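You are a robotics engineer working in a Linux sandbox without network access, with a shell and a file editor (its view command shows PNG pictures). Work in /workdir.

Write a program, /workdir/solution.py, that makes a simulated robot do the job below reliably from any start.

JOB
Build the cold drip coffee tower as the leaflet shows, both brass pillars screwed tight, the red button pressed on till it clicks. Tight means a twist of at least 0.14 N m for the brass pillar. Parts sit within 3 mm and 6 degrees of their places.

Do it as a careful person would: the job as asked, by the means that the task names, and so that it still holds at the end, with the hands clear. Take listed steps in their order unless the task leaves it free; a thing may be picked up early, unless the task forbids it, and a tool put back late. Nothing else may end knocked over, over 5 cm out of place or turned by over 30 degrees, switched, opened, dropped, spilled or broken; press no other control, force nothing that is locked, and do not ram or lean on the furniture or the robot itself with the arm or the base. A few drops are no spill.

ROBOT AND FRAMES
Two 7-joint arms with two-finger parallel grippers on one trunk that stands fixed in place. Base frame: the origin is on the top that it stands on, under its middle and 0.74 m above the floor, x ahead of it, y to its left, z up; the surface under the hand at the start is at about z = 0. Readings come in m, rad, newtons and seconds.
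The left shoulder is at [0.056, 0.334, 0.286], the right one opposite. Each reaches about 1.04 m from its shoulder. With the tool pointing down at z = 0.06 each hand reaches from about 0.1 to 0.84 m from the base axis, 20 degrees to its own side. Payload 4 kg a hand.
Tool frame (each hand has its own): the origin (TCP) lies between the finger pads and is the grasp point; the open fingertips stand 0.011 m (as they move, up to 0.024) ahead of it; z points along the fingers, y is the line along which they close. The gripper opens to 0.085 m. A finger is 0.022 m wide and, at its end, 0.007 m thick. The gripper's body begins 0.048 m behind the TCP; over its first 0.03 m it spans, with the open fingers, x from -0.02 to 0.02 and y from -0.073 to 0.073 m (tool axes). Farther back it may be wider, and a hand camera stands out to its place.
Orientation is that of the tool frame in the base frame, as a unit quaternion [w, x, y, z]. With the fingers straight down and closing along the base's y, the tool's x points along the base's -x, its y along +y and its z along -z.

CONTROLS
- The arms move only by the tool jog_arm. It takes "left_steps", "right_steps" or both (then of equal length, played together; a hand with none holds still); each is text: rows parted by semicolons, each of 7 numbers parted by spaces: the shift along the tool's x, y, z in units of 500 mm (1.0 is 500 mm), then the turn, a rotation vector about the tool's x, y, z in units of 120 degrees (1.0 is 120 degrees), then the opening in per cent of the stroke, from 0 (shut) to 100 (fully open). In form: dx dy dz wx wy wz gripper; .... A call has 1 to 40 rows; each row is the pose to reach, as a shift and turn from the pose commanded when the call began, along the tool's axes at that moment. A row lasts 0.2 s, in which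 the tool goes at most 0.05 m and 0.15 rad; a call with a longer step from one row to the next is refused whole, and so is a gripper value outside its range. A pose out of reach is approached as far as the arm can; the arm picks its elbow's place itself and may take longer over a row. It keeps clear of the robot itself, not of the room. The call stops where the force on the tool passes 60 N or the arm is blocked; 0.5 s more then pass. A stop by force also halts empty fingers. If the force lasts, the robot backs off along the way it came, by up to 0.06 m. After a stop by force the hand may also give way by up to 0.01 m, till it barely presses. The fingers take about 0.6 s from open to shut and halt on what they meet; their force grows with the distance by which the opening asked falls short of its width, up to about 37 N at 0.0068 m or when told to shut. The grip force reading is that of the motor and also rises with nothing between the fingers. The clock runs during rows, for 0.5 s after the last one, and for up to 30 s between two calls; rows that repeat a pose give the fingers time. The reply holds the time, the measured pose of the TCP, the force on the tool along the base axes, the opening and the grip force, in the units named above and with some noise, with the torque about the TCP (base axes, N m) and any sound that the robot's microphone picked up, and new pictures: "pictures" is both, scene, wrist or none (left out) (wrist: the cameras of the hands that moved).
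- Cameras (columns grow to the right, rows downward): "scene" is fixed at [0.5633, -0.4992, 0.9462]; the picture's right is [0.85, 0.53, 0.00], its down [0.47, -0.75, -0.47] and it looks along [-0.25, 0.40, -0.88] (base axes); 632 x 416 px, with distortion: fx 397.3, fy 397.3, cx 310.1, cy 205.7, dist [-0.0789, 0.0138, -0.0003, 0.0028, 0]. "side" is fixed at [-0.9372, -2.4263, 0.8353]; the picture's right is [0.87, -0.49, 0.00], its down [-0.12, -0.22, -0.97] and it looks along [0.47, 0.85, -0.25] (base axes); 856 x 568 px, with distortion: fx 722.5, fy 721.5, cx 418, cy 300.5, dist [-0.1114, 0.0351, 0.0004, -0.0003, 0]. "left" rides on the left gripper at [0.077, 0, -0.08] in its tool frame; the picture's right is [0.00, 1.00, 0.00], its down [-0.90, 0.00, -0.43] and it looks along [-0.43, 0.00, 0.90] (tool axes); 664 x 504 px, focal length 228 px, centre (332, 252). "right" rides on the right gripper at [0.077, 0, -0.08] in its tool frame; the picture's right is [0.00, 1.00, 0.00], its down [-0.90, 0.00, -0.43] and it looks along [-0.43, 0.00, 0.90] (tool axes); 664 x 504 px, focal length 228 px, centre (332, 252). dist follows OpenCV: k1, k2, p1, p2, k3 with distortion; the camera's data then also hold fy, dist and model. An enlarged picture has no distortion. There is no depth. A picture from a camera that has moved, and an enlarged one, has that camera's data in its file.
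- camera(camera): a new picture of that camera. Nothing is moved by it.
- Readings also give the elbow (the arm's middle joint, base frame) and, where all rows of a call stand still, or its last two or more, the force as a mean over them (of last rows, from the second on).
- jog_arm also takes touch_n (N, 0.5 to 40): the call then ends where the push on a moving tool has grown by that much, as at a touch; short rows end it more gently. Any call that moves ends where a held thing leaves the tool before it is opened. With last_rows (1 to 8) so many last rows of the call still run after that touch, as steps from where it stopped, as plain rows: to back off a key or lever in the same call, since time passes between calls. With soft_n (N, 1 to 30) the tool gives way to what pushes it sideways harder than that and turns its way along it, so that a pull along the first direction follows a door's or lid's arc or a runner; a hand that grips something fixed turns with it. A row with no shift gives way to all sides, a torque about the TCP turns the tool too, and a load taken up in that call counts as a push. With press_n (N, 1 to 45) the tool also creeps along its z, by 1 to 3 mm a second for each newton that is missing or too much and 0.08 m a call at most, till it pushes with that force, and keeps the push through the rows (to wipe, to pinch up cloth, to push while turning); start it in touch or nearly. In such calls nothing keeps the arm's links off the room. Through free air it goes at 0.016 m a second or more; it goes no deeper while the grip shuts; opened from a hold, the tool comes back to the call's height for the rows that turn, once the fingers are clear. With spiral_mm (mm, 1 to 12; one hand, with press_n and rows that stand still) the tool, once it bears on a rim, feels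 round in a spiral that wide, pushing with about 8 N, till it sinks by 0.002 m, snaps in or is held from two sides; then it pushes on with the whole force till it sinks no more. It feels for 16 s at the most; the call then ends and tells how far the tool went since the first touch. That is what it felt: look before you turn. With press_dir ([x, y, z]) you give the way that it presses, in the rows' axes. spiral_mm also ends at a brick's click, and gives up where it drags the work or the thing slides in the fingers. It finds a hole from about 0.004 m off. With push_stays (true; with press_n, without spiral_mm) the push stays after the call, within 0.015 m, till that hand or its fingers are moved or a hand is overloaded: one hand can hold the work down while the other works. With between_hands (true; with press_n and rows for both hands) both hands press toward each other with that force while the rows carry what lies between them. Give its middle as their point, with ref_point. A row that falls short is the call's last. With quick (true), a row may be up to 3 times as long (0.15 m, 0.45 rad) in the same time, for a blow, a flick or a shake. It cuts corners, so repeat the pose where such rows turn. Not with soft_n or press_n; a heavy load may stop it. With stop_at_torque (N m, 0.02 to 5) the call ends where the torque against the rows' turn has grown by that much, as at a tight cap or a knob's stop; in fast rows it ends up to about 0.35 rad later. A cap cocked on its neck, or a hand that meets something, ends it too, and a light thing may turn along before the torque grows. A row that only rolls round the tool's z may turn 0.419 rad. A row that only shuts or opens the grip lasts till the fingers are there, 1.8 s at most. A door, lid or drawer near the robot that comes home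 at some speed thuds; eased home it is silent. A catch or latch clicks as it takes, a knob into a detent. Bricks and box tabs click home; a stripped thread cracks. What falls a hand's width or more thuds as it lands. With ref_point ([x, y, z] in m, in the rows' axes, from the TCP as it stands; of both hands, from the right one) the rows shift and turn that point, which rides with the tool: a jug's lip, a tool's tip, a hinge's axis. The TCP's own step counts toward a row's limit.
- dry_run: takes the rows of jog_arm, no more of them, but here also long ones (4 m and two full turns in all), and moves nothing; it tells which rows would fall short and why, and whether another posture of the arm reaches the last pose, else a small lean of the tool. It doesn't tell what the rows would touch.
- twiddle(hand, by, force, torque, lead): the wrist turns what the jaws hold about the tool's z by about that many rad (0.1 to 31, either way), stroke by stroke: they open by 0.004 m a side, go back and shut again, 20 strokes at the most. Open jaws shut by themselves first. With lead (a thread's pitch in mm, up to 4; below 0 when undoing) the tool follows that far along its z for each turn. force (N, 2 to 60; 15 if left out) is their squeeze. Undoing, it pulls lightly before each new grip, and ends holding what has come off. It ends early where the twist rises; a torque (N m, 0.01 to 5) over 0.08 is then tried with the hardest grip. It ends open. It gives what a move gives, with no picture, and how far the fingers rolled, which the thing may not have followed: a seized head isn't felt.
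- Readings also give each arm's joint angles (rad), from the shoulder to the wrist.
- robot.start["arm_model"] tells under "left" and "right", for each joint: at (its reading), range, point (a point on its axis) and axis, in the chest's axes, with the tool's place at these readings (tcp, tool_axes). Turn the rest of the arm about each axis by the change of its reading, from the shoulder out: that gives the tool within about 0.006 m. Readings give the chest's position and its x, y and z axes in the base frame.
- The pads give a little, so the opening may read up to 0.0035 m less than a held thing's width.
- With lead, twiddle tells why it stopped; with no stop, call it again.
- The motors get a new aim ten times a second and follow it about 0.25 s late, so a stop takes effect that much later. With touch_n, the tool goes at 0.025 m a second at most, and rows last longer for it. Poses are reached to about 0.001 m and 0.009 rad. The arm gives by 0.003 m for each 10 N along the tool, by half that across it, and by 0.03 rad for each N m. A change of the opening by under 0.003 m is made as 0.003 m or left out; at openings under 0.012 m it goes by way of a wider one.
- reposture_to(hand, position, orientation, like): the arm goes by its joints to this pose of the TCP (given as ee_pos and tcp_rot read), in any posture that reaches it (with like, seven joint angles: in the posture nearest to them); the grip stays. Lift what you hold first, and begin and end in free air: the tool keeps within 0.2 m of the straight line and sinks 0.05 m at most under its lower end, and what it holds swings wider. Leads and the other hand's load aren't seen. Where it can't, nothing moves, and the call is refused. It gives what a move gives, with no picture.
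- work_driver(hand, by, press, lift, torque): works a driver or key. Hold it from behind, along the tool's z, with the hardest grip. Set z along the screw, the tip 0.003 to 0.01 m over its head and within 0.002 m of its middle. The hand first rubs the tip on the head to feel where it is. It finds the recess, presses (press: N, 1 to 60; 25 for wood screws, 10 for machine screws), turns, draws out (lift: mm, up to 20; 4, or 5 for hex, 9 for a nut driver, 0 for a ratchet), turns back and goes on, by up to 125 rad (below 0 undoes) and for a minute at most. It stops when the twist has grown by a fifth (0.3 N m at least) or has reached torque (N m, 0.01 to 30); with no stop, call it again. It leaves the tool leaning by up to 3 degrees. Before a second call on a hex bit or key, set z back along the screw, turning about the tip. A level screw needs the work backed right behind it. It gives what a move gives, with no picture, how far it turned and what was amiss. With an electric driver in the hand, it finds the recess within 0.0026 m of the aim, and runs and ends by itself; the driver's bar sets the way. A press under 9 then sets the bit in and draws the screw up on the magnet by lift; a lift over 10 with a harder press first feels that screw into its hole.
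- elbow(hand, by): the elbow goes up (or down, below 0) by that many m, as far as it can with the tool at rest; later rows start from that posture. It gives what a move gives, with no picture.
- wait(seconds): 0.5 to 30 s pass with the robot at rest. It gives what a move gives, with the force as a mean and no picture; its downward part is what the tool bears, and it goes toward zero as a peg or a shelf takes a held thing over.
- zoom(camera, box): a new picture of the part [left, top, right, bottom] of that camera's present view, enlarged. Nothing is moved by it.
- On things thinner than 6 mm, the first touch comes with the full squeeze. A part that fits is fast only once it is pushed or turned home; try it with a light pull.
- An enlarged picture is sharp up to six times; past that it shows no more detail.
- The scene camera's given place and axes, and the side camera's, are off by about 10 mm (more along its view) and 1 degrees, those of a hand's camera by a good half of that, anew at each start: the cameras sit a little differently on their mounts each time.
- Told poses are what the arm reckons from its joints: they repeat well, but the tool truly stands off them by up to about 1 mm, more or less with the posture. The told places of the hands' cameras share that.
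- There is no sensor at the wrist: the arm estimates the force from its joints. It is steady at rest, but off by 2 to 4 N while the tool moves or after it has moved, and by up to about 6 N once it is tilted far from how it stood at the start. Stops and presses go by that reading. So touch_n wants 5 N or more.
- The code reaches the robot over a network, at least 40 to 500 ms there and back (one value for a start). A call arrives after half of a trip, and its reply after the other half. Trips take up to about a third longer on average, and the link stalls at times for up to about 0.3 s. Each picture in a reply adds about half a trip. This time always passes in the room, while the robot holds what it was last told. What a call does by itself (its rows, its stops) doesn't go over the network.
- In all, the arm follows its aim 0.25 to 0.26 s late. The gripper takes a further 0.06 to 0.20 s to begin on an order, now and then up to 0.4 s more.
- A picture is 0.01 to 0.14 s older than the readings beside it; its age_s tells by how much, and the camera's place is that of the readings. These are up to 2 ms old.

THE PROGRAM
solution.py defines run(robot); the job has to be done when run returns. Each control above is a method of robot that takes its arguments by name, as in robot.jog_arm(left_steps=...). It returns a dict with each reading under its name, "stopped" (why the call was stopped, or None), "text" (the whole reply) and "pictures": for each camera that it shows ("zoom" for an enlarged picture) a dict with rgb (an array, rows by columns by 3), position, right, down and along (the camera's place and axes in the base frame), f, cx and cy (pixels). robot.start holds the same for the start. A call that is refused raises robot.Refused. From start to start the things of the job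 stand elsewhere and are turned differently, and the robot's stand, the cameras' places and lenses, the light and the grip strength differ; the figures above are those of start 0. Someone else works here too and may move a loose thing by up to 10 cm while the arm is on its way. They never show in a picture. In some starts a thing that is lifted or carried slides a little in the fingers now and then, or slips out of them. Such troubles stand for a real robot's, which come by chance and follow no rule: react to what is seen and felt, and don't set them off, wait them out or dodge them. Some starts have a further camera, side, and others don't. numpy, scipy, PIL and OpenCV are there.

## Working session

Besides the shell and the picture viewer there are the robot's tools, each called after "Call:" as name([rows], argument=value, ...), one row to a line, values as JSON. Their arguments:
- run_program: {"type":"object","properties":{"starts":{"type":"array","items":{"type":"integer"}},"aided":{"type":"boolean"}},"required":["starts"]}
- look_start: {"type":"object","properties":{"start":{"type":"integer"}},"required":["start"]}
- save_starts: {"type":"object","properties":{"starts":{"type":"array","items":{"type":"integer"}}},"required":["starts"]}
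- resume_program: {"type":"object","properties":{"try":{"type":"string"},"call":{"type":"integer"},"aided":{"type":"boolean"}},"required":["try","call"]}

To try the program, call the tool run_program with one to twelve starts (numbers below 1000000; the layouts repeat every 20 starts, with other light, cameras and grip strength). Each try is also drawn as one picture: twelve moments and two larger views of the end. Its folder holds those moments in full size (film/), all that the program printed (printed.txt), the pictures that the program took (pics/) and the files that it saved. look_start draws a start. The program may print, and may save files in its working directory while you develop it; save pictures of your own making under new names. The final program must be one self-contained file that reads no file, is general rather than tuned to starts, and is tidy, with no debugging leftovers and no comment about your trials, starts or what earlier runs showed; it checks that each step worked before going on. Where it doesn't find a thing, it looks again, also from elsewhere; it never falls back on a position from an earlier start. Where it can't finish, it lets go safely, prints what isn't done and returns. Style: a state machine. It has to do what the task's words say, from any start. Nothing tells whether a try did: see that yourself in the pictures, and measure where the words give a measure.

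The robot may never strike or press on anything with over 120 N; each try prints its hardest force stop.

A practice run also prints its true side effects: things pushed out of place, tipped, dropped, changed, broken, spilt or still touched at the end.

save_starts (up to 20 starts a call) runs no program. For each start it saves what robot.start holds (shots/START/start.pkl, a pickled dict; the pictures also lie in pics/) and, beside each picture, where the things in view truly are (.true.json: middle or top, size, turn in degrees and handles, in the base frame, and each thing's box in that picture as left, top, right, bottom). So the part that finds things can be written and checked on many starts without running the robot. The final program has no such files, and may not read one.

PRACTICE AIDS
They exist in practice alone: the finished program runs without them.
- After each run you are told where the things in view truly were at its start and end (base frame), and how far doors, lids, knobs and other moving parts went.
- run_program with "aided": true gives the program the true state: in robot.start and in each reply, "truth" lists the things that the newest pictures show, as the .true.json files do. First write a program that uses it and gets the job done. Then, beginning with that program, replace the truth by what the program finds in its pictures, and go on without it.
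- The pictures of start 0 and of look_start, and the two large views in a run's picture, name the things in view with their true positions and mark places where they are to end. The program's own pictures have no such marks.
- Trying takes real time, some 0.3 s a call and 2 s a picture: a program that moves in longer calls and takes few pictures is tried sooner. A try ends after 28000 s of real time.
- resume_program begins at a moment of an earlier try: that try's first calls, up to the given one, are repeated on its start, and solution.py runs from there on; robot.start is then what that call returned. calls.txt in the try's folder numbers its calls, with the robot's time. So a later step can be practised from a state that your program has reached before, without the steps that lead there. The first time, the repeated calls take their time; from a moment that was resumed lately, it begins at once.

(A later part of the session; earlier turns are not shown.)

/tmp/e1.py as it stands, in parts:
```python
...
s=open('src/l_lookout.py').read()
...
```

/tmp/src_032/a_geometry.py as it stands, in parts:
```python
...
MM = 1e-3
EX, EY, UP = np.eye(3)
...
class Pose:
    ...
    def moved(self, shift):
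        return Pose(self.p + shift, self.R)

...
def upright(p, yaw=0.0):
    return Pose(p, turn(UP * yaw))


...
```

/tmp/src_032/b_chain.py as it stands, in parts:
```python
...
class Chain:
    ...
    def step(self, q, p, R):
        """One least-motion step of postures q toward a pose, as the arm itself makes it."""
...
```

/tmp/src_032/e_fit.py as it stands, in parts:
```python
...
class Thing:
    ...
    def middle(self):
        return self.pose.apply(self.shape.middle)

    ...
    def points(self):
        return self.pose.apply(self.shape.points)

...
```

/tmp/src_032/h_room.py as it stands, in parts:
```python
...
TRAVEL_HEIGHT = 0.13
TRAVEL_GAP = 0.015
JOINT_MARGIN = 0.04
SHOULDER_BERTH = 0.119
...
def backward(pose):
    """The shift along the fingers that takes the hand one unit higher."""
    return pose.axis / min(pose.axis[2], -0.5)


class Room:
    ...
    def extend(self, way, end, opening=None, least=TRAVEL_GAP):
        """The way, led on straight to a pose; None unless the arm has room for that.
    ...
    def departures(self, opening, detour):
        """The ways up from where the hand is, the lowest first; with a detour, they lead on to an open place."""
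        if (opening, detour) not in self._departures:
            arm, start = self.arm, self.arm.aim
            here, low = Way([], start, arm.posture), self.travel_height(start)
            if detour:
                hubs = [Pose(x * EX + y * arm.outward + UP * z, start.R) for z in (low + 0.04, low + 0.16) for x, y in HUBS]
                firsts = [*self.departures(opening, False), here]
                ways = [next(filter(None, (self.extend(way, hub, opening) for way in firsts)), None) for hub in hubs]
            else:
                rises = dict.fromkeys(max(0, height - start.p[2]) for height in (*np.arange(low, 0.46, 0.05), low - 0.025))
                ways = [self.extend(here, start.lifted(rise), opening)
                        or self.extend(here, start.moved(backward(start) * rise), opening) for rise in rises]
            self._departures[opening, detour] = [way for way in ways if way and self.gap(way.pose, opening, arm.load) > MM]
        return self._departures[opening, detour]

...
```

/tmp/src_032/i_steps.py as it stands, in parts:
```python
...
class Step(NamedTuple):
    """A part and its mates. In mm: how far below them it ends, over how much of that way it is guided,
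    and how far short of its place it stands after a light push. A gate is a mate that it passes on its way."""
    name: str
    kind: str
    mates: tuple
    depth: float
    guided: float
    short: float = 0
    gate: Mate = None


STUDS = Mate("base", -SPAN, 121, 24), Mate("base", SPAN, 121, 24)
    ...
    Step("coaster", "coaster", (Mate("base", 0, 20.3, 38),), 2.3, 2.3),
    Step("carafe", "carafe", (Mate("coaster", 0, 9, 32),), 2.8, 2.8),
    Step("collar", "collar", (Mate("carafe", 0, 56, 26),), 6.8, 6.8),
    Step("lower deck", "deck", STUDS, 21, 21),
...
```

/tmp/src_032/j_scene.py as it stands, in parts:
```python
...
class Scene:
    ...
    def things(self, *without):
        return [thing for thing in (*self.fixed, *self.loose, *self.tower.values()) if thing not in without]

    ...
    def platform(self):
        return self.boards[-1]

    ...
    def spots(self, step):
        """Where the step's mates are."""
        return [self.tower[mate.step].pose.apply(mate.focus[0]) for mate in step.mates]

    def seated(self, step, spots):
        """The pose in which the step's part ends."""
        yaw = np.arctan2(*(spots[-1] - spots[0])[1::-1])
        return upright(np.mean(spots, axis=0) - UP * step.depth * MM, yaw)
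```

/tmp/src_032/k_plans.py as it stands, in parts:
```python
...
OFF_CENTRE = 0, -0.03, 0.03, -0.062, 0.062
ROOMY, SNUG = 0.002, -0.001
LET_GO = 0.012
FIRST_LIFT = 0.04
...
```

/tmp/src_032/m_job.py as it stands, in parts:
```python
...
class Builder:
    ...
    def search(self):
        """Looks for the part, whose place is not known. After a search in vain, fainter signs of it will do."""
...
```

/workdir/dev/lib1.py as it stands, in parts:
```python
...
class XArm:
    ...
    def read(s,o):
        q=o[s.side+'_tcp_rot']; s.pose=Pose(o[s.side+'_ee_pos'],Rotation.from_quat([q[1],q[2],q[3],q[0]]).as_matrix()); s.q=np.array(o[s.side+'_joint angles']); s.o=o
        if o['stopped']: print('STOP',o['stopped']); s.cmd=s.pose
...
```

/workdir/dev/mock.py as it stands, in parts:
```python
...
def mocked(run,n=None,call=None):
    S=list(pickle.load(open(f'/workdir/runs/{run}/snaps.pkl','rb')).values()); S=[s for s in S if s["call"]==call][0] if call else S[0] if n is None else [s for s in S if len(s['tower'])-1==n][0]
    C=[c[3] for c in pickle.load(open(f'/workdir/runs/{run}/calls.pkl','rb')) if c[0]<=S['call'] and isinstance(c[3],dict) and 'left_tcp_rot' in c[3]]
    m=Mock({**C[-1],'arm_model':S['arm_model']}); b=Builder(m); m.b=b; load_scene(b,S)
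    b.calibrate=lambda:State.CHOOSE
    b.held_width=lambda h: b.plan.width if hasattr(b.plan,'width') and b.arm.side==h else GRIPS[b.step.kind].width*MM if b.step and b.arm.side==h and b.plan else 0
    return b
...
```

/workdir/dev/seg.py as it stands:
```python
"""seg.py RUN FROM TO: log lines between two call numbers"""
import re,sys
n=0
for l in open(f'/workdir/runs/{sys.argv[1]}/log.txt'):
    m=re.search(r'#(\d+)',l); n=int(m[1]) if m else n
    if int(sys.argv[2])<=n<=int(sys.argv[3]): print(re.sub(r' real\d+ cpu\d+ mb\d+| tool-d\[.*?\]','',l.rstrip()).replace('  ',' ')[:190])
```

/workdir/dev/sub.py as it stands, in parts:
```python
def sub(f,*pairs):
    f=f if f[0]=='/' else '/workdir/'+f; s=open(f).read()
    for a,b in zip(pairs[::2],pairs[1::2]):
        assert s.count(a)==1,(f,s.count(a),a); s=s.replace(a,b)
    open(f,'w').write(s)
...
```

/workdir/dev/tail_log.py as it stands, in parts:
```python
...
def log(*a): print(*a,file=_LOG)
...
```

Call:
run_program(starts=[131,132,133,134,135,136,137,138,139,140])

```text
start 131: the program ran to its end; ended at 1186 s after 564 calls; force stops 0; side effects: none; picture: runs/032_start131/film.png
truly, at the start (base frame, m): drip tower base middle [0.282, 0.089, 0.061], turned -172.0 degrees; cork coaster middle [0.31, 0.21, 0.021], turned -90.0 degrees; glass carafe middle [0.442, -0.006, 0.028], turned 139.0 degrees; carafe collar middle [0.171, -0.065, 0.007], turned -138.0 degrees; walnut deck middle [0.375, 0.37, 0.02], turned -90.0 degrees; walnut deck middle [0.465, 0.37, 0.02], turned -90.0 degrees; pillar finial middle [0.395, 0.25, 0.019], turned -90.0 degrees; pillar finial middle [0.242, 0.311, 0.011], turned 47.0 degrees; amber coffee chamber middle [0.192, -0.301, 0.026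], turned -156.0 degrees; stem filter middle [0.368, -0.166, 0.03], turned 2.0 degrees; drip spreader middle [0.472, -0.11, 0.015], turned -90.0 degrees; drip valve seat middle [0.39, -0.097, 0.028], turned -41.0 degrees; valve rod middle [0.415, -0.337, 0.05], turned -90.0 degrees; blue water tank middle [0.558, -0.378, 0.023], turned -19.0 degrees; tank lid middle [0.48, -0.244, 0.018], turned 101.0 degrees; brass pillar middle [0.47, 0.25, 0.051], turned -90.0 degrees
truly, at the end (base frame, m): drip tower base middle [0.282, 0.089, 0.061], turned -173.0 degrees; cork coaster middle [0.283, 0.089, 0.022], turned -91.0 degrees; glass carafe middle [0.283, 0.09, 0.052], turned -161.0 degrees; carafe collar middle [0.283, 0.089, 0.081], turned -147.0 degrees; walnut deck middle [0.282, 0.089, 0.104], turned -173.0 degrees; walnut deck middle [0.283, 0.089, 0.178], turned -173.0 degrees; pillar finial middle [0.34, 0.096, 0.193], turned -110.0 degrees; pillar finial middle [0.225, 0.082, 0.193], turned 67.0 degrees; amber coffee chamber middle [0.282, 0.088, 0.12], turned -125.0 degrees; stem filter middle [0.281, 0.088, 0.12], turned 65.0 degrees; drip spreader middle [0.281, 0.088, 0.147], turned -70.0 degrees; drip valve seat middle [0.283, 0.09, 0.18], turned 20.0 degrees; valve rod middle [0.284, 0.09, 0.214], turned 9.0 degrees; blue water tank middle [0.283, 0.09, 0.209], turned 77.0 degrees; tank lid middle [0.283, 0.09, 0.236], turned 101.0 degrees; brass pillar middle [0.34, 0.097, 0.151], turned -102.0 degrees
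The tower is built.

start 132: the program ran to its end; ended at 954 s after 495 calls; force stops 0; side effects: none; picture: runs/032_start132/film.png
truly, at the start (base frame, m): drip tower base middle [0.321, 0.039, 0.061], turned -104.0 degrees; cork coaster middle [0.298, 0.206, 0.021], turned -88.0 degrees; glass carafe middle [0.641, -0.264, 0.028], turned -91.0 degrees; carafe collar middle [0.442, -0.007, 0.007], turned -15.0 degrees; walnut deck middle [0.358, 0.368, 0.02], turned -88.0 degrees; walnut deck middle [0.448, 0.37, 0.02], turned -88.0 degrees; pillar finial middle [0.382, 0.248, 0.019], turned -88.0 degrees; pillar finial middle [0.229, -0.055, 0.011], turned 54.0 degrees; amber coffee chamber middle [0.372, -0.404, 0.026], turned -165.0 degrees; stem filter middle [0.385, -0.165, 0.03], turned -100.0 degrees; drip spreader middle [0.3, -0.105, 0.015], turned 9.0 degrees; drip valve seat middle [0.427, -0.273, 0.028], turned -110.0 degrees; valve rod middle [0.415, -0.337, 0.05], turned -90.0 degrees; blue water tank middle [0.278, -0.368, 0.029], turned -12.0 degrees; tank lid middle [0.173, -0.189, 0.01], turned 7.0 degrees; brass pillar middle [0.457, 0.251, 0.051], turned -88.0 degrees
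truly, at the end (base frame, m): drip tower base middle [0.32, 0.039, 0.061], turned -104.0 degrees; cork coaster middle [0.321, 0.04, 0.022], turned -8.0 degrees; glass carafe middle [0.321, 0.04, 0.052], turned -81.0 degrees; carafe collar middle [0.321, 0.041, 0.081], turned 4.0 degrees; walnut deck middle [0.321, 0.039, 0.104], turned -104.0 degrees; walnut deck middle [0.321, 0.039, 0.178], turned -104.0 degrees; pillar finial middle [0.334, 0.095, 0.193], turned -98.0 degrees; pillar finial middle [0.307, -0.018, 0.193], turned 24.0 degrees; amber coffee chamber middle [0.322, 0.038, 0.12], turned -55.0 degrees; stem filter middle [0.321, 0.038, 0.12], turned -71.0 degrees; drip spreader middle [0.322, 0.038, 0.147], turned 8.0 degrees; drip valve seat middle [0.321, 0.038, 0.18], turned -60.0 degrees; valve rod middle [0.321, 0.038, 0.214], turned -30.0 degrees; blue water tank middle [0.321, 0.038, 0.209], turned 97.0 degrees; tank lid middle [0.322, 0.039, 0.236], turned 56.0 degrees; brass pillar middle [0.334, 0.095, 0.151], turned -119.0 degrees
first finial, set_down: the hand finds no way to put it down
The tower is built.

start 133: the program ran to its end; ended at 936 s after 506 calls; force stops 0; side effects: none; picture: runs/032_start133/film.png
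truly, at the start (base frame, m): drip tower base middle [0.236, 0.11, 0.061], turned -86.0 degrees; cork coaster middle [0.23, 0.272, 0.021], turned -95.0 degrees; glass carafe middle [0.124, -0.021, 0.028], turned -12.0 degrees; carafe collar middle [0.455, -0.256, 0.013], turned -147.0 degrees; walnut deck middle [0.308, 0.426, 0.02], turned -95.0 degrees; walnut deck middle [0.398, 0.419, 0.02], turned -95.0 degrees; pillar finial middle [0.338, 0.31, 0.019], turned -83.0 degrees; pillar finial middle [0.199, 0.343, 0.019], turned -73.0 degrees; amber coffee chamber middle [0.273, -0.063, 0.034], turned 3.0 degrees; stem filter middle [0.345, -0.137, 0.03], turned -90.0 degrees; drip spreader middle [0.164, -0.145, 0.007], turned -26.0 degrees; drip valve seat middle [0.365, 0.043, 0.02], turned 15.0 degrees; valve rod middle [0.365, -0.287, 0.05], turned -90.0 degrees; blue water tank middle [0.203, -0.304, 0.028], turned -173.0 degrees; tank lid middle [0.345, -0.074, 0.018], turned -95.0 degrees; brass pillar middle [0.393, 0.299, 0.051], turned -95.0 degrees
truly, at the end (base frame, m): drip tower base middle [0.236, 0.11, 0.061], turned -86.0 degrees; cork coaster middle [0.236, 0.111, 0.022], turned -163.0 degrees; glass carafe middle [0.236, 0.111, 0.052], turned -52.0 degrees; carafe collar middle [0.236, 0.111, 0.081], turned -53.0 degrees; walnut deck middle [0.236, 0.111, 0.104], turned 94.0 degrees; walnut deck middle [0.236, 0.11, 0.178], turned 94.0 degrees; pillar finial middle [0.241, 0.052, 0.193], turned 177.0 degrees; pillar finial middle [0.232, 0.168, 0.193], turned -73.0 degrees; amber coffee chamber middle [0.235, 0.111, 0.12], turned 83.0 degrees; stem filter middle [0.236, 0.11, 0.12], turned -57.0 degrees; drip spreader middle [0.235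, 0.111, 0.147], turned 124.0 degrees; drip valve seat middle [0.236, 0.11, 0.18], turned 35.0 degrees; valve rod middle [0.236, 0.11, 0.214], turned -10.0 degrees; blue water tank middle [0.236, 0.11, 0.209], turned 137.0 degrees; tank lid middle [0.236, 0.11, 0.236], turned -74.0 degrees; brass pillar middle [0.232, 0.168, 0.151], turned -138.0 degrees
The tower is built.

start 134: the program ran to its end; ended at 1134 s after 544 calls; force stops 0; side effects: none; picture: runs/032_start134/film.png
truly, at the start (base frame, m): drip tower base middle [0.277, 0.096, 0.061], turned -170.0 degrees; cork coaster middle [0.297, 0.22, 0.021], turned -93.0 degrees; glass carafe middle [0.155, -0.07, 0.028], turned -146.0 degrees; carafe collar middle [0.469, -0.226, 0.015], turned 116.0 degrees; walnut deck middle [0.37, 0.377, 0.02], turned -93.0 degrees; walnut deck middle [0.46, 0.373, 0.02], turned -93.0 degrees; pillar finial middle [0.355, 0.265, 0.019], turned -92.0 degrees; pillar finial middle [0.272, -0.036, 0.011], turned 164.0 degrees; amber coffee chamber middle [0.441, -0.436, 0.026], turned -87.0 degrees; stem filter middle [0.395, -0.187, 0.03], turned -90.0 degrees; drip spreader middle [0.553, -0.224, 0.007], turned -59.0 degrees; drip valve seat middle [0.328, -0.155, 0.028], turned -96.0 degrees; valve rod middle [0.415, -0.337, 0.05], turned -90.0 degrees; blue water tank middle [0.186, -0.169, 0.023], turned 91.0 degrees; tank lid middle [0.382, -0.017, 0.01], turned -132.0 degrees; brass pillar middle [0.459, 0.253, 0.051], turned -93.0 degrees
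truly, at the end (base frame, m): drip tower base middle [0.277, 0.096, 0.061], turned -170.0 degrees; cork coaster middle [0.277, 0.097, 0.022], turned -83.0 degrees; glass carafe middle [0.277, 0.098, 0.052], turned -91.0 degrees; carafe collar middle [0.277, 0.099, 0.081], turned 175.0 degrees; walnut deck middle [0.276, 0.096, 0.104], turned -170.0 degrees; walnut deck middle [0.277, 0.096, 0.178], turned -170.0 degrees; pillar finial middle [0.334, 0.106, 0.193], turned -92.0 degrees; pillar finial middle [0.219, 0.086, 0.193], turned -137.0 degrees; amber coffee chamber middle [0.276, 0.097, 0.12], turned 33.0 degrees; stem filter middle [0.276, 0.097, 0.12], turned -57.0 degrees; drip spreader middle [0.276, 0.098, 0.147], turned 11.0 degrees; drip valve seat middle [0.276, 0.096, 0.18], turned -26.0 degrees; blue water tank middle [0.276, 0.097, 0.209], turned 168.0 degrees; tank lid middle [0.276, 0.097, 0.236], turned -147.0 degrees; brass pillar middle [0.334, 0.106, 0.151], turned -117.0 degrees; brass pillar middle [0.22, 0.086, 0.151], turned -136.0 degrees
upper deck, pick: the deck slipped out of the fingers
tank, pick: the tank slipped out of the fingers
The tower is built.

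start 135: the program ran to its end; ended at 972 s after 495 calls; force stops 0; side effects: none; picture: runs/032_start135/film.png
truly, at the start (base frame, m): drip tower base middle [0.32, 0.106, 0.061], turned -95.0 degrees; cork coaster middle [0.31, 0.26, 0.021], turned -90.0 degrees; glass carafe middle [0.495, -0.244, 0.036], turned -54.0 degrees; carafe collar middle [0.327, -0.264, 0.015], turned 65.0 degrees; walnut deck middle [0.375, 0.42, 0.02], turned -90.0 degrees; walnut deck middle [0.465, 0.42, 0.02], turned -90.0 degrees; pillar finial middle [0.419, 0.315, 0.019], turned -5.0 degrees; pillar finial middle [0.68, 0.343, 0.011], turned 24.0 degrees; amber coffee chamber middle [0.445, 0.027, 0.026], turned -101.0 degrees; stem filter middle [0.396, -0.18, 0.03], turned 119.0 degrees; drip spreader middle [0.152, -0.009, 0.007], turned -17.0 degrees; drip valve seat middle [0.432, -0.375, 0.02], turned 173.0 degrees; valve rod middle [0.415, -0.287, 0.05], turned -90.0 degrees; blue water tank middle [0.574, -0.344, 0.023], turned 95.0 degrees; tank lid middle [0.432, -0.089, 0.018], turned -60.0 degrees; brass pillar middle [0.47, 0.3, 0.051], turned -90.0 degrees
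truly, at the end (base frame, m): drip tower base middle [0.32, 0.107, 0.061], turned -95.0 degrees; cork coaster middle [0.321, 0.107, 0.022], turned -100.0 degrees; glass carafe middle [0.321, 0.107, 0.052], turned -24.0 degrees; carafe collar middle [0.321, 0.108, 0.081], turned 106.0 degrees; walnut deck middle [0.321, 0.107, 0.104], turned -95.0 degrees; walnut deck middle [0.32, 0.106, 0.178], turned -95.0 degrees; pillar finial middle [0.314, 0.049, 0.193], turned -55.0 degrees; pillar finial middle [0.325, 0.164, 0.193], turned -15.0 degrees; amber coffee chamber middle [0.321, 0.107, 0.12], turned -121.0 degrees; stem filter middle [0.321, 0.108, 0.12], turned 162.0 degrees; drip spreader middle [0.321, 0.108, 0.147], turned -37.0 degrees; drip valve seat middle [0.321, 0.106, 0.18], turned -117.0 degrees; valve rod middle [0.321, 0.106, 0.214], turned -40.0 degrees; blue water tank middle [0.321, 0.107, 0.209], turned 155.0 degrees; tank lid middle [0.321, 0.107, 0.236], turned -40.0 degrees; brass pillar middle [0.325, 0.164, 0.151], turned -134.0 degrees
The tower is built.

start 136: the program ran to its end; ended at 915 s after 500 calls; force stops 0; side effects: none; picture: runs/032_start136/film.png
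truly, at the start (base frame, m): drip tower base middle [0.296, 0.064, 0.061], turned 90.0 degrees; cork coaster middle [0.31, 0.21, 0.021], turned -90.0 degrees; glass carafe middle [0.209, -0.174, 0.028], turned -34.0 degrees; carafe collar middle [0.56, -0.205, 0.007], turned 105.0 degrees; walnut deck middle [0.375, 0.37, 0.02], turned -90.0 degrees; walnut deck middle [0.465, 0.37, 0.02], turned -90.0 degrees; pillar finial middle [0.395, 0.25, 0.019], turned -90.0 degrees; pillar finial middle [0.395, 0.142, 0.011], turned 160.0 degrees; amber coffee chamber middle [0.184, -0.265, 0.026], turned 88.0 degrees; stem filter middle [0.395, -0.187, 0.03], turned -90.0 degrees; drip spreader middle [0.146, -0.076, 0.007], turned 33.0 degrees; drip valve seat middle [0.53, -0.359, 0.02], turned -122.0 degrees; valve rod middle [0.415, -0.337, 0.05], turned -90.0 degrees; blue water tank middle [0.313, -0.355, 0.031], turned 26.0 degrees; tank lid middle [0.429, -0.002, 0.01], turned 140.0 degrees; brass pillar middle [0.47, 0.25, 0.051], turned -90.0 degrees
truly, at the end (base frame, m): drip tower base middle [0.296, 0.064, 0.061], turned 90.0 degrees; cork coaster middle [0.296, 0.065, 0.022], turned -80.0 degrees; glass carafe middle [0.296, 0.065, 0.052], turned -151.0 degrees; carafe collar middle [0.296, 0.065, 0.081], turned 143.0 degrees; walnut deck middle [0.296, 0.064, 0.104], turned 90.0 degrees; walnut deck middle [0.297, 0.064, 0.178], turned 90.0 degrees; pillar finial middle [0.296, 0.122, 0.193], turned -130.0 degrees; pillar finial middle [0.296, 0.005, 0.193], turned 129.0 degrees; amber coffee chamber middle [0.297, 0.063, 0.12], turned 118.0 degrees; stem filter middle [0.296, 0.063, 0.12], turned -22.0 degrees; drip spreader middle [0.297, 0.063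, 0.147], turned 23.0 degrees; drip valve seat middle [0.296, 0.064, 0.18], turned -32.0 degrees; valve rod middle [0.297, 0.064, 0.214], turned -10.0 degrees; blue water tank middle [0.297, 0.064, 0.209], turned 126.0 degrees; tank lid middle [0.298, 0.064, 0.236], turned 171.0 degrees; brass pillar middle [0.296, 0.122, 0.151], turned -123.0 degrees
The tower is built.

start 137: the program ran to its end; ended at 939 s after 509 calls; force stops 0; side effects: none; picture: runs/032_start137/film.png
truly, at the start (base frame, m): drip tower base middle [0.275, 0.06, 0.061], turned 122.0 degrees; cork coaster middle [0.277, 0.229, 0.021], turned -93.0 degrees; glass carafe middle [0.438, -0.027, 0.028], turned -80.0 degrees; carafe collar middle [0.331, -0.138, 0.015], turned -39.0 degrees; walnut deck middle [0.352, 0.385, 0.02], turned -93.0 degrees; walnut deck middle [0.442, 0.379, 0.02], turned -93.0 degrees; pillar finial middle [0.395, 0.264, 0.019], turned -10.0 degrees; pillar finial middle [0.258, 0.398, 0.019], turned 130.0 degrees; amber coffee chamber middle [0.192, -0.291, 0.026], turned 79.0 degrees; stem filter middle [0.395, -0.187, 0.03], turned -90.0 degrees; drip spreader middle [0.46, -0.307, 0.015], turned 5.0 degrees; drip valve seat middle [0.154, -0.386, 0.02], turned -111.0 degrees; valve rod middle [0.415, -0.337, 0.05], turned -90.0 degrees; blue water tank middle [0.533, -0.416, 0.023], turned 122.0 degrees; tank lid middle [0.579, -0.238, 0.01], turned 88.0 degrees; brass pillar middle [0.439, 0.259, 0.051], turned -93.0 degrees
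truly, at the end (base frame, m): drip tower base middle [0.275, 0.06, 0.061], turned 122.0 degrees; cork coaster middle [0.276, 0.06, 0.022], turned -64.0 degrees; glass carafe middle [0.276, 0.061, 0.052], turned 9.0 degrees; carafe collar middle [0.277, 0.061, 0.081], turned 20.0 degrees; walnut deck middle [0.275, 0.061, 0.104], turned 122.0 degrees; walnut deck middle [0.275, 0.059, 0.178], turned 122.0 degrees; pillar finial middle [0.306, 0.011, 0.193], turned -51.0 degrees; pillar finial middle [0.244, 0.109, 0.193], turned 9.0 degrees; amber coffee chamber middle [0.276, 0.061, 0.12], turned 99.0 degrees; stem filter middle [0.277, 0.06, 0.12], turned -46.0 degrees; drip spreader middle [0.276, 0.061, 0.147], turned 105.0 degrees; drip valve seat middle [0.275, 0.059, 0.18], turned 9.0 degrees; valve rod middle [0.276, 0.059, 0.214], turned 9.0 degrees; blue water tank middle [0.275, 0.059, 0.209], turned -128.0 degrees; tank lid middle [0.275, 0.059, 0.236], turned 178.0 degrees; brass pillar middle [0.244, 0.109, 0.151], turned -138.0 degrees
The tower is built.

start 138: the program ran to its end; ended at 1177 s after 519 calls; force stops 0; side effects: none; picture: runs/032_start138/film.png
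truly, at the start (base frame, m): drip tower base middle [0.3, 0.062, 0.061], turned -47.0 degrees; cork coaster middle [0.304, 0.218, 0.021], turned -86.0 degrees; glass carafe middle [0.203, -0.338, 0.028], turned 137.0 degrees; carafe collar middle [0.309, -0.461, 0.007], turned -172.0 degrees; walnut deck middle [0.359, 0.381, 0.02], turned -86.0 degrees; walnut deck middle [0.449, 0.387, 0.02], turned -86.0 degrees; pillar finial middle [0.387, 0.263, 0.019], turned -86.0 degrees; pillar finial middle [0.538, 0.389, 0.011], turned 122.0 degrees; amber coffee chamber middle [0.125, -0.093, 0.026], turned 156.0 degrees; stem filter middle [0.395, -0.187, 0.03], turned -90.0 degrees; drip spreader middle [0.351, -0.283, 0.015], turned -179.0 degrees; drip valve seat middle [0.473, -0.349, 0.028], turned -176.0 degrees; valve rod middle [0.415, -0.337, 0.05], turned -90.0 degrees; blue water tank middle [0.21, -0.076, 0.023], turned -173.0 degrees; tank lid middle [0.612, -0.216, 0.01], turned 30.0 degrees; brass pillar middle [0.462, 0.268, 0.051], turned -86.0 degrees
truly, at the end (base frame, m): drip tower base middle [0.3, 0.061, 0.061], turned -47.0 degrees; cork coaster middle [0.3, 0.061, 0.022], turned -36.0 degrees; glass carafe middle [0.301, 0.061, 0.052], turned 177.0 degrees; carafe collar middle [0.301, 0.061, 0.081], turned -132.0 degrees; walnut deck middle [0.3, 0.062, 0.104], turned 133.0 degrees; walnut deck middle [0.3, 0.062, 0.178], turned 133.0 degrees; pillar finial middle [0.34, 0.019, 0.193], turned -99.0 degrees; pillar finial middle [0.261, 0.104, 0.193], turned -164.0 degrees; amber coffee chamber middle [0.3, 0.063, 0.12], turned 116.0 degrees; stem filter middle [0.301, 0.063, 0.12], turned -60.0 degrees; drip spreader middle [0.3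, 0.063, 0.147], turned -169.0 degrees; drip valve seat middle [0.299, 0.062, 0.18], turned -116.0 degrees; valve rod middle [0.299, 0.062, 0.214], turned -22.0 degrees; blue water tank middle [0.299, 0.063, 0.209], turned 168.0 degrees; tank lid middle [0.298, 0.063, 0.236], turned 60.0 degrees; brass pillar middle [0.261, 0.104, 0.151], turned -128.0 degrees
second finial, pick: the finial slipped out of the fingers
The tower is built.

start 139: the program ran to its end; ended at 921 s after 515 calls; force stops 0; side effects: none; picture: runs/032_start139/film.png
truly, at the start (base frame, m): drip tower base middle [0.279, 0.048, 0.061], turned -97.0 degrees; cork coaster middle [0.265, 0.225, 0.021], turned -98.0 degrees; glass carafe middle [0.371, -0.101, 0.036], turned 11.0 degrees; carafe collar middle [0.49, -0.221, 0.015], turned 61.0 degrees; walnut deck middle [0.351, 0.374, 0.02], turned -98.0 degrees; walnut deck middle [0.44, 0.362, 0.02], turned -98.0 degrees; pillar finial middle [0.387, 0.255, 0.019], turned -132.0 degrees; pillar finial middle [0.184, -0.085, 0.011], turned 19.0 degrees; amber coffee chamber middle [0.186, -0.277, 0.026], turned 72.0 degrees; stem filter middle [0.419, -0.192, 0.03], turned 169.0 degrees; drip spreader middle [0.62, -0.221, 0.007], turned -39.0 degrees; drip valve seat middle [0.099, -0.067, 0.02], turned -81.0 degrees; valve rod middle [0.415, -0.337, 0.05], turned -90.0 degrees; blue water tank middle [0.319, -0.28, 0.031], turned 115.0 degrees; tank lid middle [0.3, -0.379, 0.015], turned 2.0 degrees; brass pillar middle [0.429, 0.242, 0.051], turned -98.0 degrees
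truly, at the end (base frame, m): drip tower base middle [0.279, 0.048, 0.061], turned -97.0 degrees; cork coaster middle [0.28, 0.048, 0.022], turned -98.0 degrees; glass carafe middle [0.279, 0.049, 0.052], turned 60.0 degrees; carafe collar middle [0.279, 0.049, 0.081], turned 141.0 degrees; walnut deck middle [0.28, 0.049, 0.104], turned 83.0 degrees; walnut deck middle [0.279, 0.049, 0.178], turned 83.0 degrees; pillar finial middle [0.286, 0.106, 0.193], turned -172.0 degrees; pillar finial middle [0.272, -0.009, 0.193], turned 60.0 degrees; amber coffee chamber middle [0.28, 0.048, 0.12], turned 141.0 degrees; stem filter middle [0.28, 0.049, 0.12], turned -124.0 degrees; drip spreader middle [0.279, 0.048, 0.147], turned 5.0 degrees; drip valve seat middle [0.28, 0.049, 0.18], turned -70.0 degrees; valve rod middle [0.279, 0.049, 0.214], turned 9.0 degrees; blue water tank middle [0.279, 0.049, 0.209], turned -155.0 degrees; tank lid middle [0.28, 0.049, 0.236], turned 34.0 degrees; brass pillar middle [0.286, 0.106, 0.151], turned -133.0 degrees
The tower is built.

start 140: the program ran to its end; ended at 947 s after 510 calls; force stops 0; side effects: none; picture: runs/032_start140/film.png
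truly, at the start (base frame, m): drip tower base middle [0.299, 0.06, 0.061], turned -89.0 degrees; cork coaster middle [0.288, 0.214, 0.021], turned -93.0 degrees; glass carafe middle [0.324, -0.148, 0.036], turned 165.0 degrees; carafe collar middle [0.322, -0.285, 0.015], turned -98.0 degrees; walnut deck middle [0.363, 0.37, 0.02], turned -93.0 degrees; walnut deck middle [0.452, 0.364, 0.02], turned -93.0 degrees; pillar finial middle [0.383, 0.263, 0.019], turned 13.0 degrees; pillar finial middle [0.389, 0.095, 0.011], turned 179.0 degrees; amber coffee chamber middle [0.2, -0.205, 0.026], turned 171.0 degrees; stem filter middle [0.401, -0.239, 0.03], turned -169.0 degrees; drip spreader middle [0.452, -0.006, 0.007], turned -125.0 degrees; drip valve seat middle [0.563, -0.327, 0.02], turned 154.0 degrees; valve rod middle [0.415, -0.337, 0.05], turned -90.0 degrees; blue water tank middle [0.21, -0.325, 0.023], turned -58.0 degrees; tank lid middle [0.163, -0.103, 0.01], turned 24.0 degrees; brass pillar middle [0.45, 0.244, 0.051], turned -93.0 degrees
truly, at the end (base frame, m): drip tower base middle [0.299, 0.06, 0.061], turned -89.0 degrees; cork coaster middle [0.298, 0.06, 0.022], turned -83.0 degrees; glass carafe middle [0.298, 0.06, 0.052], turned 145.0 degrees; carafe collar middle [0.298, 0.06, 0.081], turned -17.0 degrees; walnut deck middle [0.299, 0.059, 0.104], turned 91.0 degrees; walnut deck middle [0.299, 0.06, 0.178], turned 91.0 degrees; pillar finial middle [0.297, 0.118, 0.193], turned -27.0 degrees; pillar finial middle [0.299, 0.002, 0.193], turned 159.0 degrees; amber coffee chamber middle [0.299, 0.059, 0.12], turned -128.0 degrees; stem filter middle [0.299, 0.059, 0.12], turned -75.0 degrees; drip spreader middle [0.299,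 0.059, 0.147], turned -95.0 degrees; drip valve seat middle [0.298, 0.06, 0.18], turned -136.0 degrees; valve rod middle [0.299, 0.06, 0.214], turned -20.0 degrees; blue water tank middle [0.299, 0.06, 0.209], turned 62.0 degrees; tank lid middle [0.299, 0.06, 0.236], turned 14.0 degrees; brass pillar middle [0.298, 0.118, 0.151], turned -127.0 degrees
The tower is built.
```

```bash
cd /workdir; ls runs/032_start134 | grep -v "^f[0-9]"; cat runs/032_start134/printed.txt | tail -5; ls runs/032_start134/film | head -20; ls runs/031_start121/pics | tail -4
```

```text
calls.pkl
calls.txt
film
film.png
fits.pkl
log.txt
pics
printed.txt
snaps.pkl
solution.py
upper deck, pick: the deck slipped out of the fingers
tank, pick: the tank slipped out of the fingers
The tower is built.
00_0s.png
01_26s.png
02_85s.png
03_127s.png
04_162s.png
05_203s.png
06_259s.png
07_421s.png
08_589s.png
09_775s.png
10_957s.png
11_1134s.png
701_zoom.json
701_zoom.png
702_zoom.json
702_zoom.png
```

View /workdir/runs/032_start134/film.png

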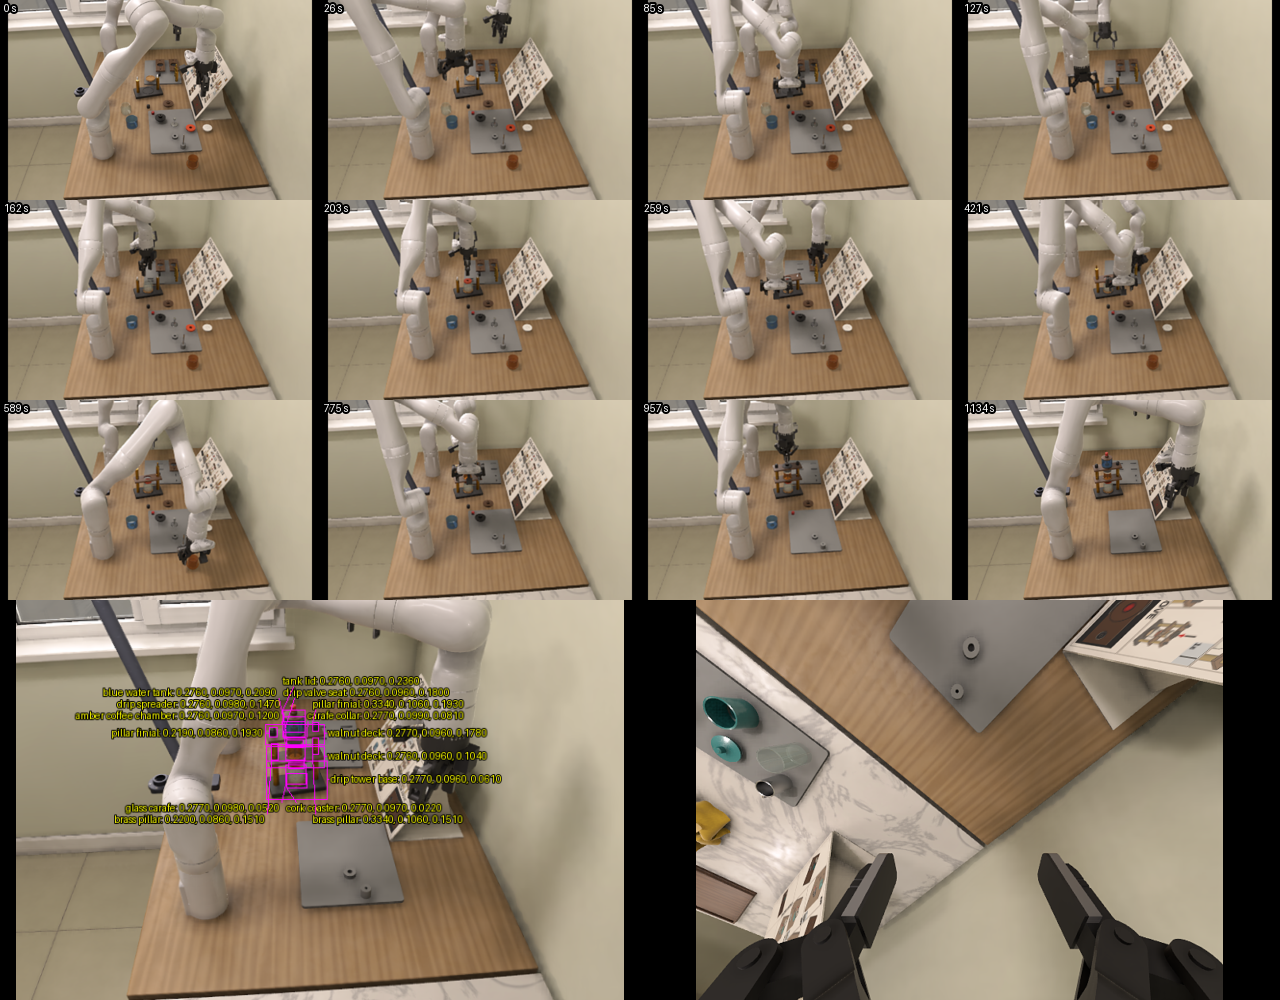

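```bash
cd /workdir; python3 dev/seg.py 032_start134 25 130 | grep -E "^(align|verify)|refit_tower|measure_mate|inspect|side_view|RESULT|load#.*\], *0|jog_arm" | cut -c1-150; cat > /tmp/su.py <<'EOF'
import re,glob,numpy as np
def num(s): return np.array([float(x) for x in s.split()])
out={}
for r in sorted(glob.glob('/workdir/runs/0{}_start*'.format('3[02]'))+glob.glob('/workdir/runs/029_start*')):
    side=None; row={}
    for l in open(r+'/log.txt'):
        m=re.search(r'side_view (base|deck)\[([^]]*)\]',l)
        if m: sv=num(m[2])
        m=re.search(r'(refit_tower|track_tower) (base|deck)\[([^]]*)\].*ev\[([^]]*)\]',l)
        if m and float(m[4])>.15: ax=num(m[3])
        m=re.search(r'inspect (\w+)\[([^]]*)\]',l)
        if m and m[1] not in('deck','pillar','finial'): row[m[1]]=(num(m[2])-ax)[:2]
    for k,v in row.items(): out.setdefault(k,[]).append(v)
    print(r[-8:],' '.join(f'{k[:4]} {np.hypot(*v):.1f}' for k,v in row.items() if np.hypot(*v)>1.8))
for k,v in out.items():
    v=np.array(v); print(k,len(v),'mean',v.mean(0).round(2),'sd',v.std(0).round(2),'max',np.sort(np.hypot(*v.T))[-3:].round(1))
EOF
python3 /tmp/su.py
```

```text
 #37 t84.9 jog_arm {'touch_n': 12} p[297. 220.5 38.8] F[1.3, 1.7, 1.1] w82.4 g0.1
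align coaster left #41 t91.6
 fit#43 refit_tower base[276.9 96.1 -0.6] lean[0. 0.] yaw 9.9 d[-0.1 -0.6 0.3] ev[0.64]
 fit#44 measure_mate base[276.8 96.2 -0.6] lean[0. 0.] yaw 9.9 d[-0.1 0.1 0. ] ev[0.65]
 #46 t100.7 jog_arm {'touch_n': 7.0} p[277.3 97.3 50.4] F[0.4, 1.9, 0.9] w58.0 g40.5
 fit#48 side_view base[278.3 97.7  1.9] lean[0. 0.] yaw 9.9 d[1.3 1.6 2.5] ev[0.48]
 #49 t103.2 jog_arm {'touch_n': 12} p[276.6 97.  46.1] F[0.0, 2.7, -0.7] w58.0 g39.4
 #50 t105.3 jog_arm {'touch_n': 7.0} p[277.2 96.8 40.8] F[1.1, 3.2, 3.6] w58.0 g40.3 stopped in row 6 (left hand): TOUCH
 RESULT coaster off [ 0.4 0.1 -0.2]
verify coaster left #52 t108.6
 fit#55 side_view base[278.3 97.2  1.7] lean[0. 0.] yaw 9.9 d[1.4 1.1 2.3] ev[0.55]
 fit#55 inspect coaster[276.8 97.  17.1] lean[ 0.1 -0.2] d[-0.  0.8 -0.4] ev[0.85, 0.67]
 #63 t135.4 jog_arm {'touch_n': 12} p[153.4 -68.6 35.4] F[0.1, -0.3, 1.7] w80.3 g0.0
align carafe right #67 t143.2
 fit#69 refit_tower base[277.6 96.7 -0.3] lean[0. 0.] yaw 9.7 d[0.6 0.6 0.3] ev[0.65]
 fit#70 measure_mate coaster[277.  97.4 17.7] lean[0. 0.] d[-0.4 -0.2 0. ] ev[0.81]
 #73 t153.4 jog_arm {'touch_n': 7.0} p[276.3 97.9 70.2] F[-0.7, -0.3, 2.1] w55.4 g39.1
 fit#75 side_view base[277.1 96.2  0.2] lean[0. 0.] yaw 9.7 d[-0.5 -0.6 0.5] ev[0.48]
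 #76 t156.2 jog_arm {'touch_n': 12} p[275.9 97.9 65.4] F[-1.0, -1.0, 2.6] w55.4 g38.6
 #77 t158.3 jog_arm {'touch_n': 7.0} p[275.9 98.3 58.6] F[-0.6, -2.7, 8.7] w55.4 g39.1
 RESULT carafe off [ 0.2 0.3 -0.9]
verify carafe right #79 t162.2
 fit#82 side_view base[277.  96.2  0. ] lean[0. 0.] yaw 9.7 d[-0.6 -0.6 0.3] ev[0.47]
 fit#82 inspect carafe[277.5 98.  23. ] lean[0. 0.1] d[ 0.5 0.6 -0.9] ev[0.63, 0.46]
 #90 t177.6 jog_arm {'touch_n': 12} p[ 469.7 -225.  35.3] F[-0.5, -1.2, 2.7] w70.6 g0.0
 #92 t181.2 jog_arm {} p[ 469.3 -224.8  75.3] F[0.1, -1.8, 1.9] w44.3 g0.3 GRIPDIP 10.8->0.3
align collar right #94 t185.9
 fit#96 refit_tower base[277.5 96.9 -0.2] lean[0. 0.] yaw 9.7 d[-0.1 0.2 0.1] ev[0.7]
 fit#97 measure_mate carafe[277.2 98.6 24. ] lean[0. 0.] d[-0.2 0.4 0. ] ev[0.69]
 #99 t192.8 jog_arm {'touch_n': 7.0} p[277.7 98.2 115.7] F[-0.3, -1.8, 1.6] w43.2 g11.5
 fit#101 side_view base[277.  96.4  0.2] lean[0. 0.] yaw 9.7 d[-0.5 -0.6 0.4] ev[0.46]
 #102 t195.4 jog_arm {'touch_n': 12} p[276.5 98.4 111.5] F[-0.8, -0.8, 1.5] w43.2 g11.0
 #103 t198.1 jog_arm {'touch_n': 7.0} p[277.  99. 101.8] F[-0.1, -1.4, 4.5] w43.2 g12.0 stopped in row 8 (right hand): TOUCH
 RESULT collar off [-0.  0.5 0.3]
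verify collar right #105 t200.9
 fit#108 side_view base[276.9 96.3  0.1] lean[0. 0.] yaw 9.7 d[-0.5 -0.6 0.3] ev[0.48]
 fit#108 inspect collar[277.9 98.9 72.4] lean[-0.5 0.3] d[ 0.7 0.3 -0.8] ev[0.8, 0.64]
 #117 t222.3 jog_arm {'touch_n': 12} p[369.9 376.6 32.6] F[1.1, 1.0, 0.4] w85.3 g0.0
align lower deck left #122 t232.4
 fit#124 refit_tower base[276.7 96.2 -0. ] lean[0. 0.] yaw 9.8 d[-0.8 -0.7 0.2] ev[0.55]
 fit#125 measure_mate base[276.8 96.1 -0. ] lean[0. 0.] yaw 9.8 d[ 0. -0.1 -0. ] ev[0.14]
 fit#126 measure_mate base[276.8 96.2 -0. ] lean[0. 0.] yaw 9.8 d[ 0.1 -0.  0. ] ev[0.73]
 #129 t239.4 jog_arm {'touch_n': 7.0} p[276.6 96.1 153. ] F[3.3, 1.0, 0.0] w60.1 g40.3
start101 
start102 
start103 
start104 rod 1.8
start105 lid 2.1
start106 
start108 coll 2.0
start110 
start111 coll 2.2
start112 lid 1.8 butt 8.1
start107 
start109 
start113 
start114 
start115 coll 1.9
start116 coas 1.9 cara 2.3 coll 2.1 lid 2.0
start117 
start118 
start119 coll 1.8
start120 
start131 lid 1.9
start132 
start133 
start134 coll 2.0
start135 
start136 
start137 coll 2.4
start138 lid 1.8
start139 
start140 
coaster 30 mean [0.13 0.06] sd [0.48 0.61] max [1.3 1.7 1.9]
carafe 30 mean [0.38 0.26] sd [0.58 0.62] max [1.4 1.6 2.3]
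collar 30 mean [0.57 0.62] sd [0.73 0.89] max [2.1 2.2 2.4]
chamber 30 mean [ 0.05 -0.01] sd [0.43 0.43] max [0.9 1.2 1.4]
filter 29 mean [ 0.13 -0.07] sd [0.57 0.67] max [1.4 1.6 1.6]
spreader 29 mean [0.13 0.04] sd [0.54 0.66] max [1.3 1.4 1.6]
seat 28 mean [0.12 0.17] sd [0.38 0.46] max [0.9 0.9 0.9]
rod 28 mean [0.23 0.24] sd [0.68 0.65] max [1.4 1.6 1.8]
tank 28 mean [0.05 0.29] sd [0.68 0.64] max [1.4 1.5 1.6]
lid 28 mean [0.21 0.29] sd [0.82 0.74] max [1.9 2.  2.1]
button 28 mean [0.25 0.39] sd [1.05 1.35] max [1.7 1.7 8.1]
```

```bash
cd /workdir; cat > /tmp/e3.py <<'EOF'
exec(open('dev/sub.py').read())
sub('src/i_steps.py','''    and how far short of its place it stands after a light push. A gate is a mate that it passes on its way."""''',
'''    and how far short of its place it stands after a light push. A gate is a mate that it passes on its way.
    The centring is the share by which it is aimed from its mate toward the tower's axis, so that plays don't add up."""''',
'''    gate: Mate = None
''','''    gate: Mate = None
    centring: float = 0
''','2.8, 2.8),','2.8, 2.8, centring=0.4),','6.8, 6.8),','6.8, 6.8, centring=0.4),')
sub('src/j_scene.py','''        yaw = np.arctan2(*(spots[-1] - spots[0])[1::-1])
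        return upright(np.mean(spots, axis=0) - UP * step.depth * MM, yaw)''','''        place, yaw = np.mean(spots, axis=0) - UP * step.depth * MM, np.arctan2(*(spots[-1] - spots[0])[1::-1])
        return upright(place + step.centring * (self.platform.middle - place) * [1, 1, 0], yaw)''')
sub('src/h_room.py','''                        or self.extend(here, start.moved(backward(start) * rise), opening) for rise in rises]''',
'''                        or self.extend(here, start.moved(backward(start) * rise), opening, ROOMY) for rise in rises]''',
'''TRAVEL_GAP = 0.015
''','''TRAVEL_GAP, ROOMY, SNUG = 0.015, 0.002, -0.001
''')
sub('src/k_plans.py','''ROOMY, SNUG = 0.002, -0.001
''','')
EOF
python3 /tmp/e3.py; OMP_NUM_THREADS=1 python3 dev/mock_all.py 021_start52 021_start53; cat > /tmp/ly.py <<'EOF'
exec(open('/workdir/dev/mock.py').read())
RUNS=['013_start0']+[r.split('/')[-1] for r in sorted(glob.glob('/workdir/runs/02[01]_start*'))]+[f'019_start{i}' for i in(2,5,9,16)]
import collections
P=collections.defaultdict(list); 
for r in RUNS:
    s=mocked(r,0).scene; T=[t for t in s.things() if t.kind not in('mat','leaflet')]
    g=[]
    for t in T:
        P[t.kind].append(t.middle[:2])
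        if t.kind in('deck','base','ring'): continue
        d=[(cKDTree(o.points[:,:2]).query(t.middle[:2])[0]-t.shape.radius,o.kind) for o in T if o is not t]
        g.append((round(min(d)[0]*1000),t.kind[:4],min(d)[1][:4]))
    lf=[t for t in s.fixed if t.kind=='leaflet']
    print(r[-7:],'base',(s.tower['base'].middle[:2]*1000).round(),round(np.degrees(s.tower['base'].pose.yaw)),'hi',s.high,'lo',s.low,'leaf',(lf[0].middle[:2]*1000).round() if lf else None,sorted(g)[:5:2])
for k,v in P.items(): print(k,(np.min(v,0)*1000).round(),(np.max(v,0)*1000).round())
EOF
python3 /tmp/ly.py
```

```text
021_start52 rows 1130 cpu 35: a:tank r y40 L8 [1.0s] | c:tank r y139 L8 [0.5s] | a:button r y-90 L8 [1.2s] | c:button r y-80 L8 [0.5s] | OK
021_start53 rows 1274 cpu 38: a:carafe r y170 L8 [1.9s] | c:carafe r y130 L8 [0.7s] | a:collar r y141 L18 [3.1s] | c:collar r y-130 L8 [0.6s] | MOCK: cannot follow l None | second pillar, align: the l arm stopped: mock | recover second pillar l y170 L0 -> CARRY [0.0s] | a:spreader r y70 L8 [1.3s] | c:spreader r y-50 L8 [0.6s] | a:tank r y38 L24 [2.3s] | c:tank r y-10 L32 [0.4s] | OK
_start0 base [299.  60.] 91 hi [0.73 0.64] lo [-0.06 -0.55] leaf [594.  45.] [(-10, 'sock', 'rod'), (5, 'filt', 'ring'), (29, 'coll', 'ring')]
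start41 base [235.   2.] 120 hi [0.63 0.59] lo [-0.06 -0.59] leaf [480.  -1.] [(15, 'cara', 'stan'), (20, 'seat', 'ring'), (32, 'fini', 'base')]
start43 base [292.  67.] 152 hi [0.73 0.64] lo [-0.06 -0.54] leaf [579.  49.] [(33, 'cham', 'stan'), (35, 'fini', 'deck'), (37, 'pill', 'pill')]
start44 base [209. 102.] 20 hi [0.63 0.69] lo [-0.06 -0.49] leaf [480. 112.] [(3, 'filt', 'ring'), (31, 'seat', 'ring'), (35, 'pill', 'deck')]
start46 base [284. 110.] 156 hi [0.68 0.69] lo [-0.06 -0.49] leaf [529.  99.] [(16, 'fini', 'deck'), (24, 'filt', 'ring'), (35, 'pill', 'deck')]
start47 base [319.  58.] 83 hi [0.73 0.64] lo [-0.06 -0.54] leaf [595.  62.] [(13, 'filt', 'ring'), (24, 'stan', 'coll'), (29, 'cham', 'coll')]
start48 base [237.  30.] 4 hi [0.68 0.64] lo [-0.06 -0.54] leaf [527.  49.] [(24, 'fini', 'deck'), (30, 'spre', 'filt'), (35, 'cara', 'base')]
start50 base [235.  27.] 155 hi [0.68 0.59] lo [-0.06 -0.59] leaf [535.  -3.] [(-1, 'seat', 'ring'), (31, 'coll', 'ring'), (37, 'pill', 'pill')]
start51 base [282.  88.] 8 hi [0.73 0.64] lo [-0.06 -0.54] leaf [578.  49.] [(28, 'filt', 'seat'), (33, 'spre', 'seat'), (35, 'pill', 'deck')]
start52 base [322.  40.] 76 hi [0.73 0.64] lo [-0.06 -0.54] leaf [589.  49.] [(-1, 'seat', 'ring'), (32, 'fini', 'base'), (35, 'pill', 'deck')]
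start53 base [236. 110.] 94 hi [0.68 0.69] lo [-0.06 -0.49] leaf [540. 105.] [(17, 'cham', 'lid'), (17, 'lid', 'filt'), (36, 'pill', 'deck')]
start54 base [277.  98.] 10 hi [0.72 0.64] lo [-0.06 -0.54] leaf [580.  50.] [(28, 'fini', 'deck'), (30, 'seat', 'filt'), (34, 'coas', 'fini')]
start55 base [319. 105.] 85 hi [0.73 0.69] lo [-0.06 -0.49] leaf [589.  98.] [(13, 'filt', 'ring'), (35, 'pill', 'fini'), (37, 'pill', 'pill')]
start57 base [275.  59.] 122 hi [0.73 0.64] lo [-0.06 -0.54] leaf [584.  64.] [(20, 'spre', 'stan'), (27, 'fini', 'pill'), (37, 'pill', 'pill')]
start58 base [301.  61.] 133 hi [0.73 0.64] lo [-0.06 -0.55] leaf [599.  65.] [(0, 'spre', 'ring'), (21, 'stan', 'seat'), (31, 'tank', 'cham')]
start59 base [280.  50.] 83 hi [0.72 0.64] lo [-0.06 -0.54] leaf [587.  55.] [(25, 'tank', 'ring'), (26, 'pill', 'fini'), (36, 'filt', 'coll')]
_start2 base [187.  51.] 1 hi [0.63 0.64] lo [-0.06 -0.55] leaf [494.  75.] [(-10, 'sock', 'rod'), (20, 'fini', 'deck'), (33, 'spre', 'filt')]
_start5 base [289.  89.] 165 hi [0.72 0.64] lo [-0.06 -0.55] leaf [597.  54.] [(-10, 'sock', 'rod'), (14, 'filt', 'ring'), (24, 'butt', 'filt')]
_start9 base [325.  43.] 174 hi [0.73 0.64] lo [-0.06 -0.55] leaf [585.  26.] [(-10, 'sock', 'rod'), (28, 'cham', 'spre'), (28, 'pill', 'fini')]
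start16 base [295.  65.] 90 hi [0.73 0.64] lo [-0.06 -0.54] leaf [598.  49.] [(-10, 'sock', 'rod'), (35, 'fini', 'deck'), (37, 'pill', 'pill')]
socket [ 317. -339.] [ 416. -337.]
ring [ 285. -323.] [ 389. -223.]
deck [240. 322.] [465. 426.]
coaster [179. 170.] [310. 272.]
tank [  94. -479.] [575. -63.]
collar [ 171. -462.] [560. 129.]
chamber [  24. -437.] [480.  26.]
spreader [ 146. -502.] [619. 106.]
seat [  81. -385.] [580.  44.]
pillar [338. 147.] [470. 301.]
filter [ 268. -241.] [ 418. -137.]
finial [123. -84.] [679. 436.]
button [  86. -426.] [566.  -2.]
lid [ 159. -471.] [612. 161.]
rod [ 317. -339.] [ 416. -337.]
carafe [  72. -406.] [643. 207.]
base [187.   2.] [325. 110.]
stand [ 313. -387.] [ 416. -287.]
```

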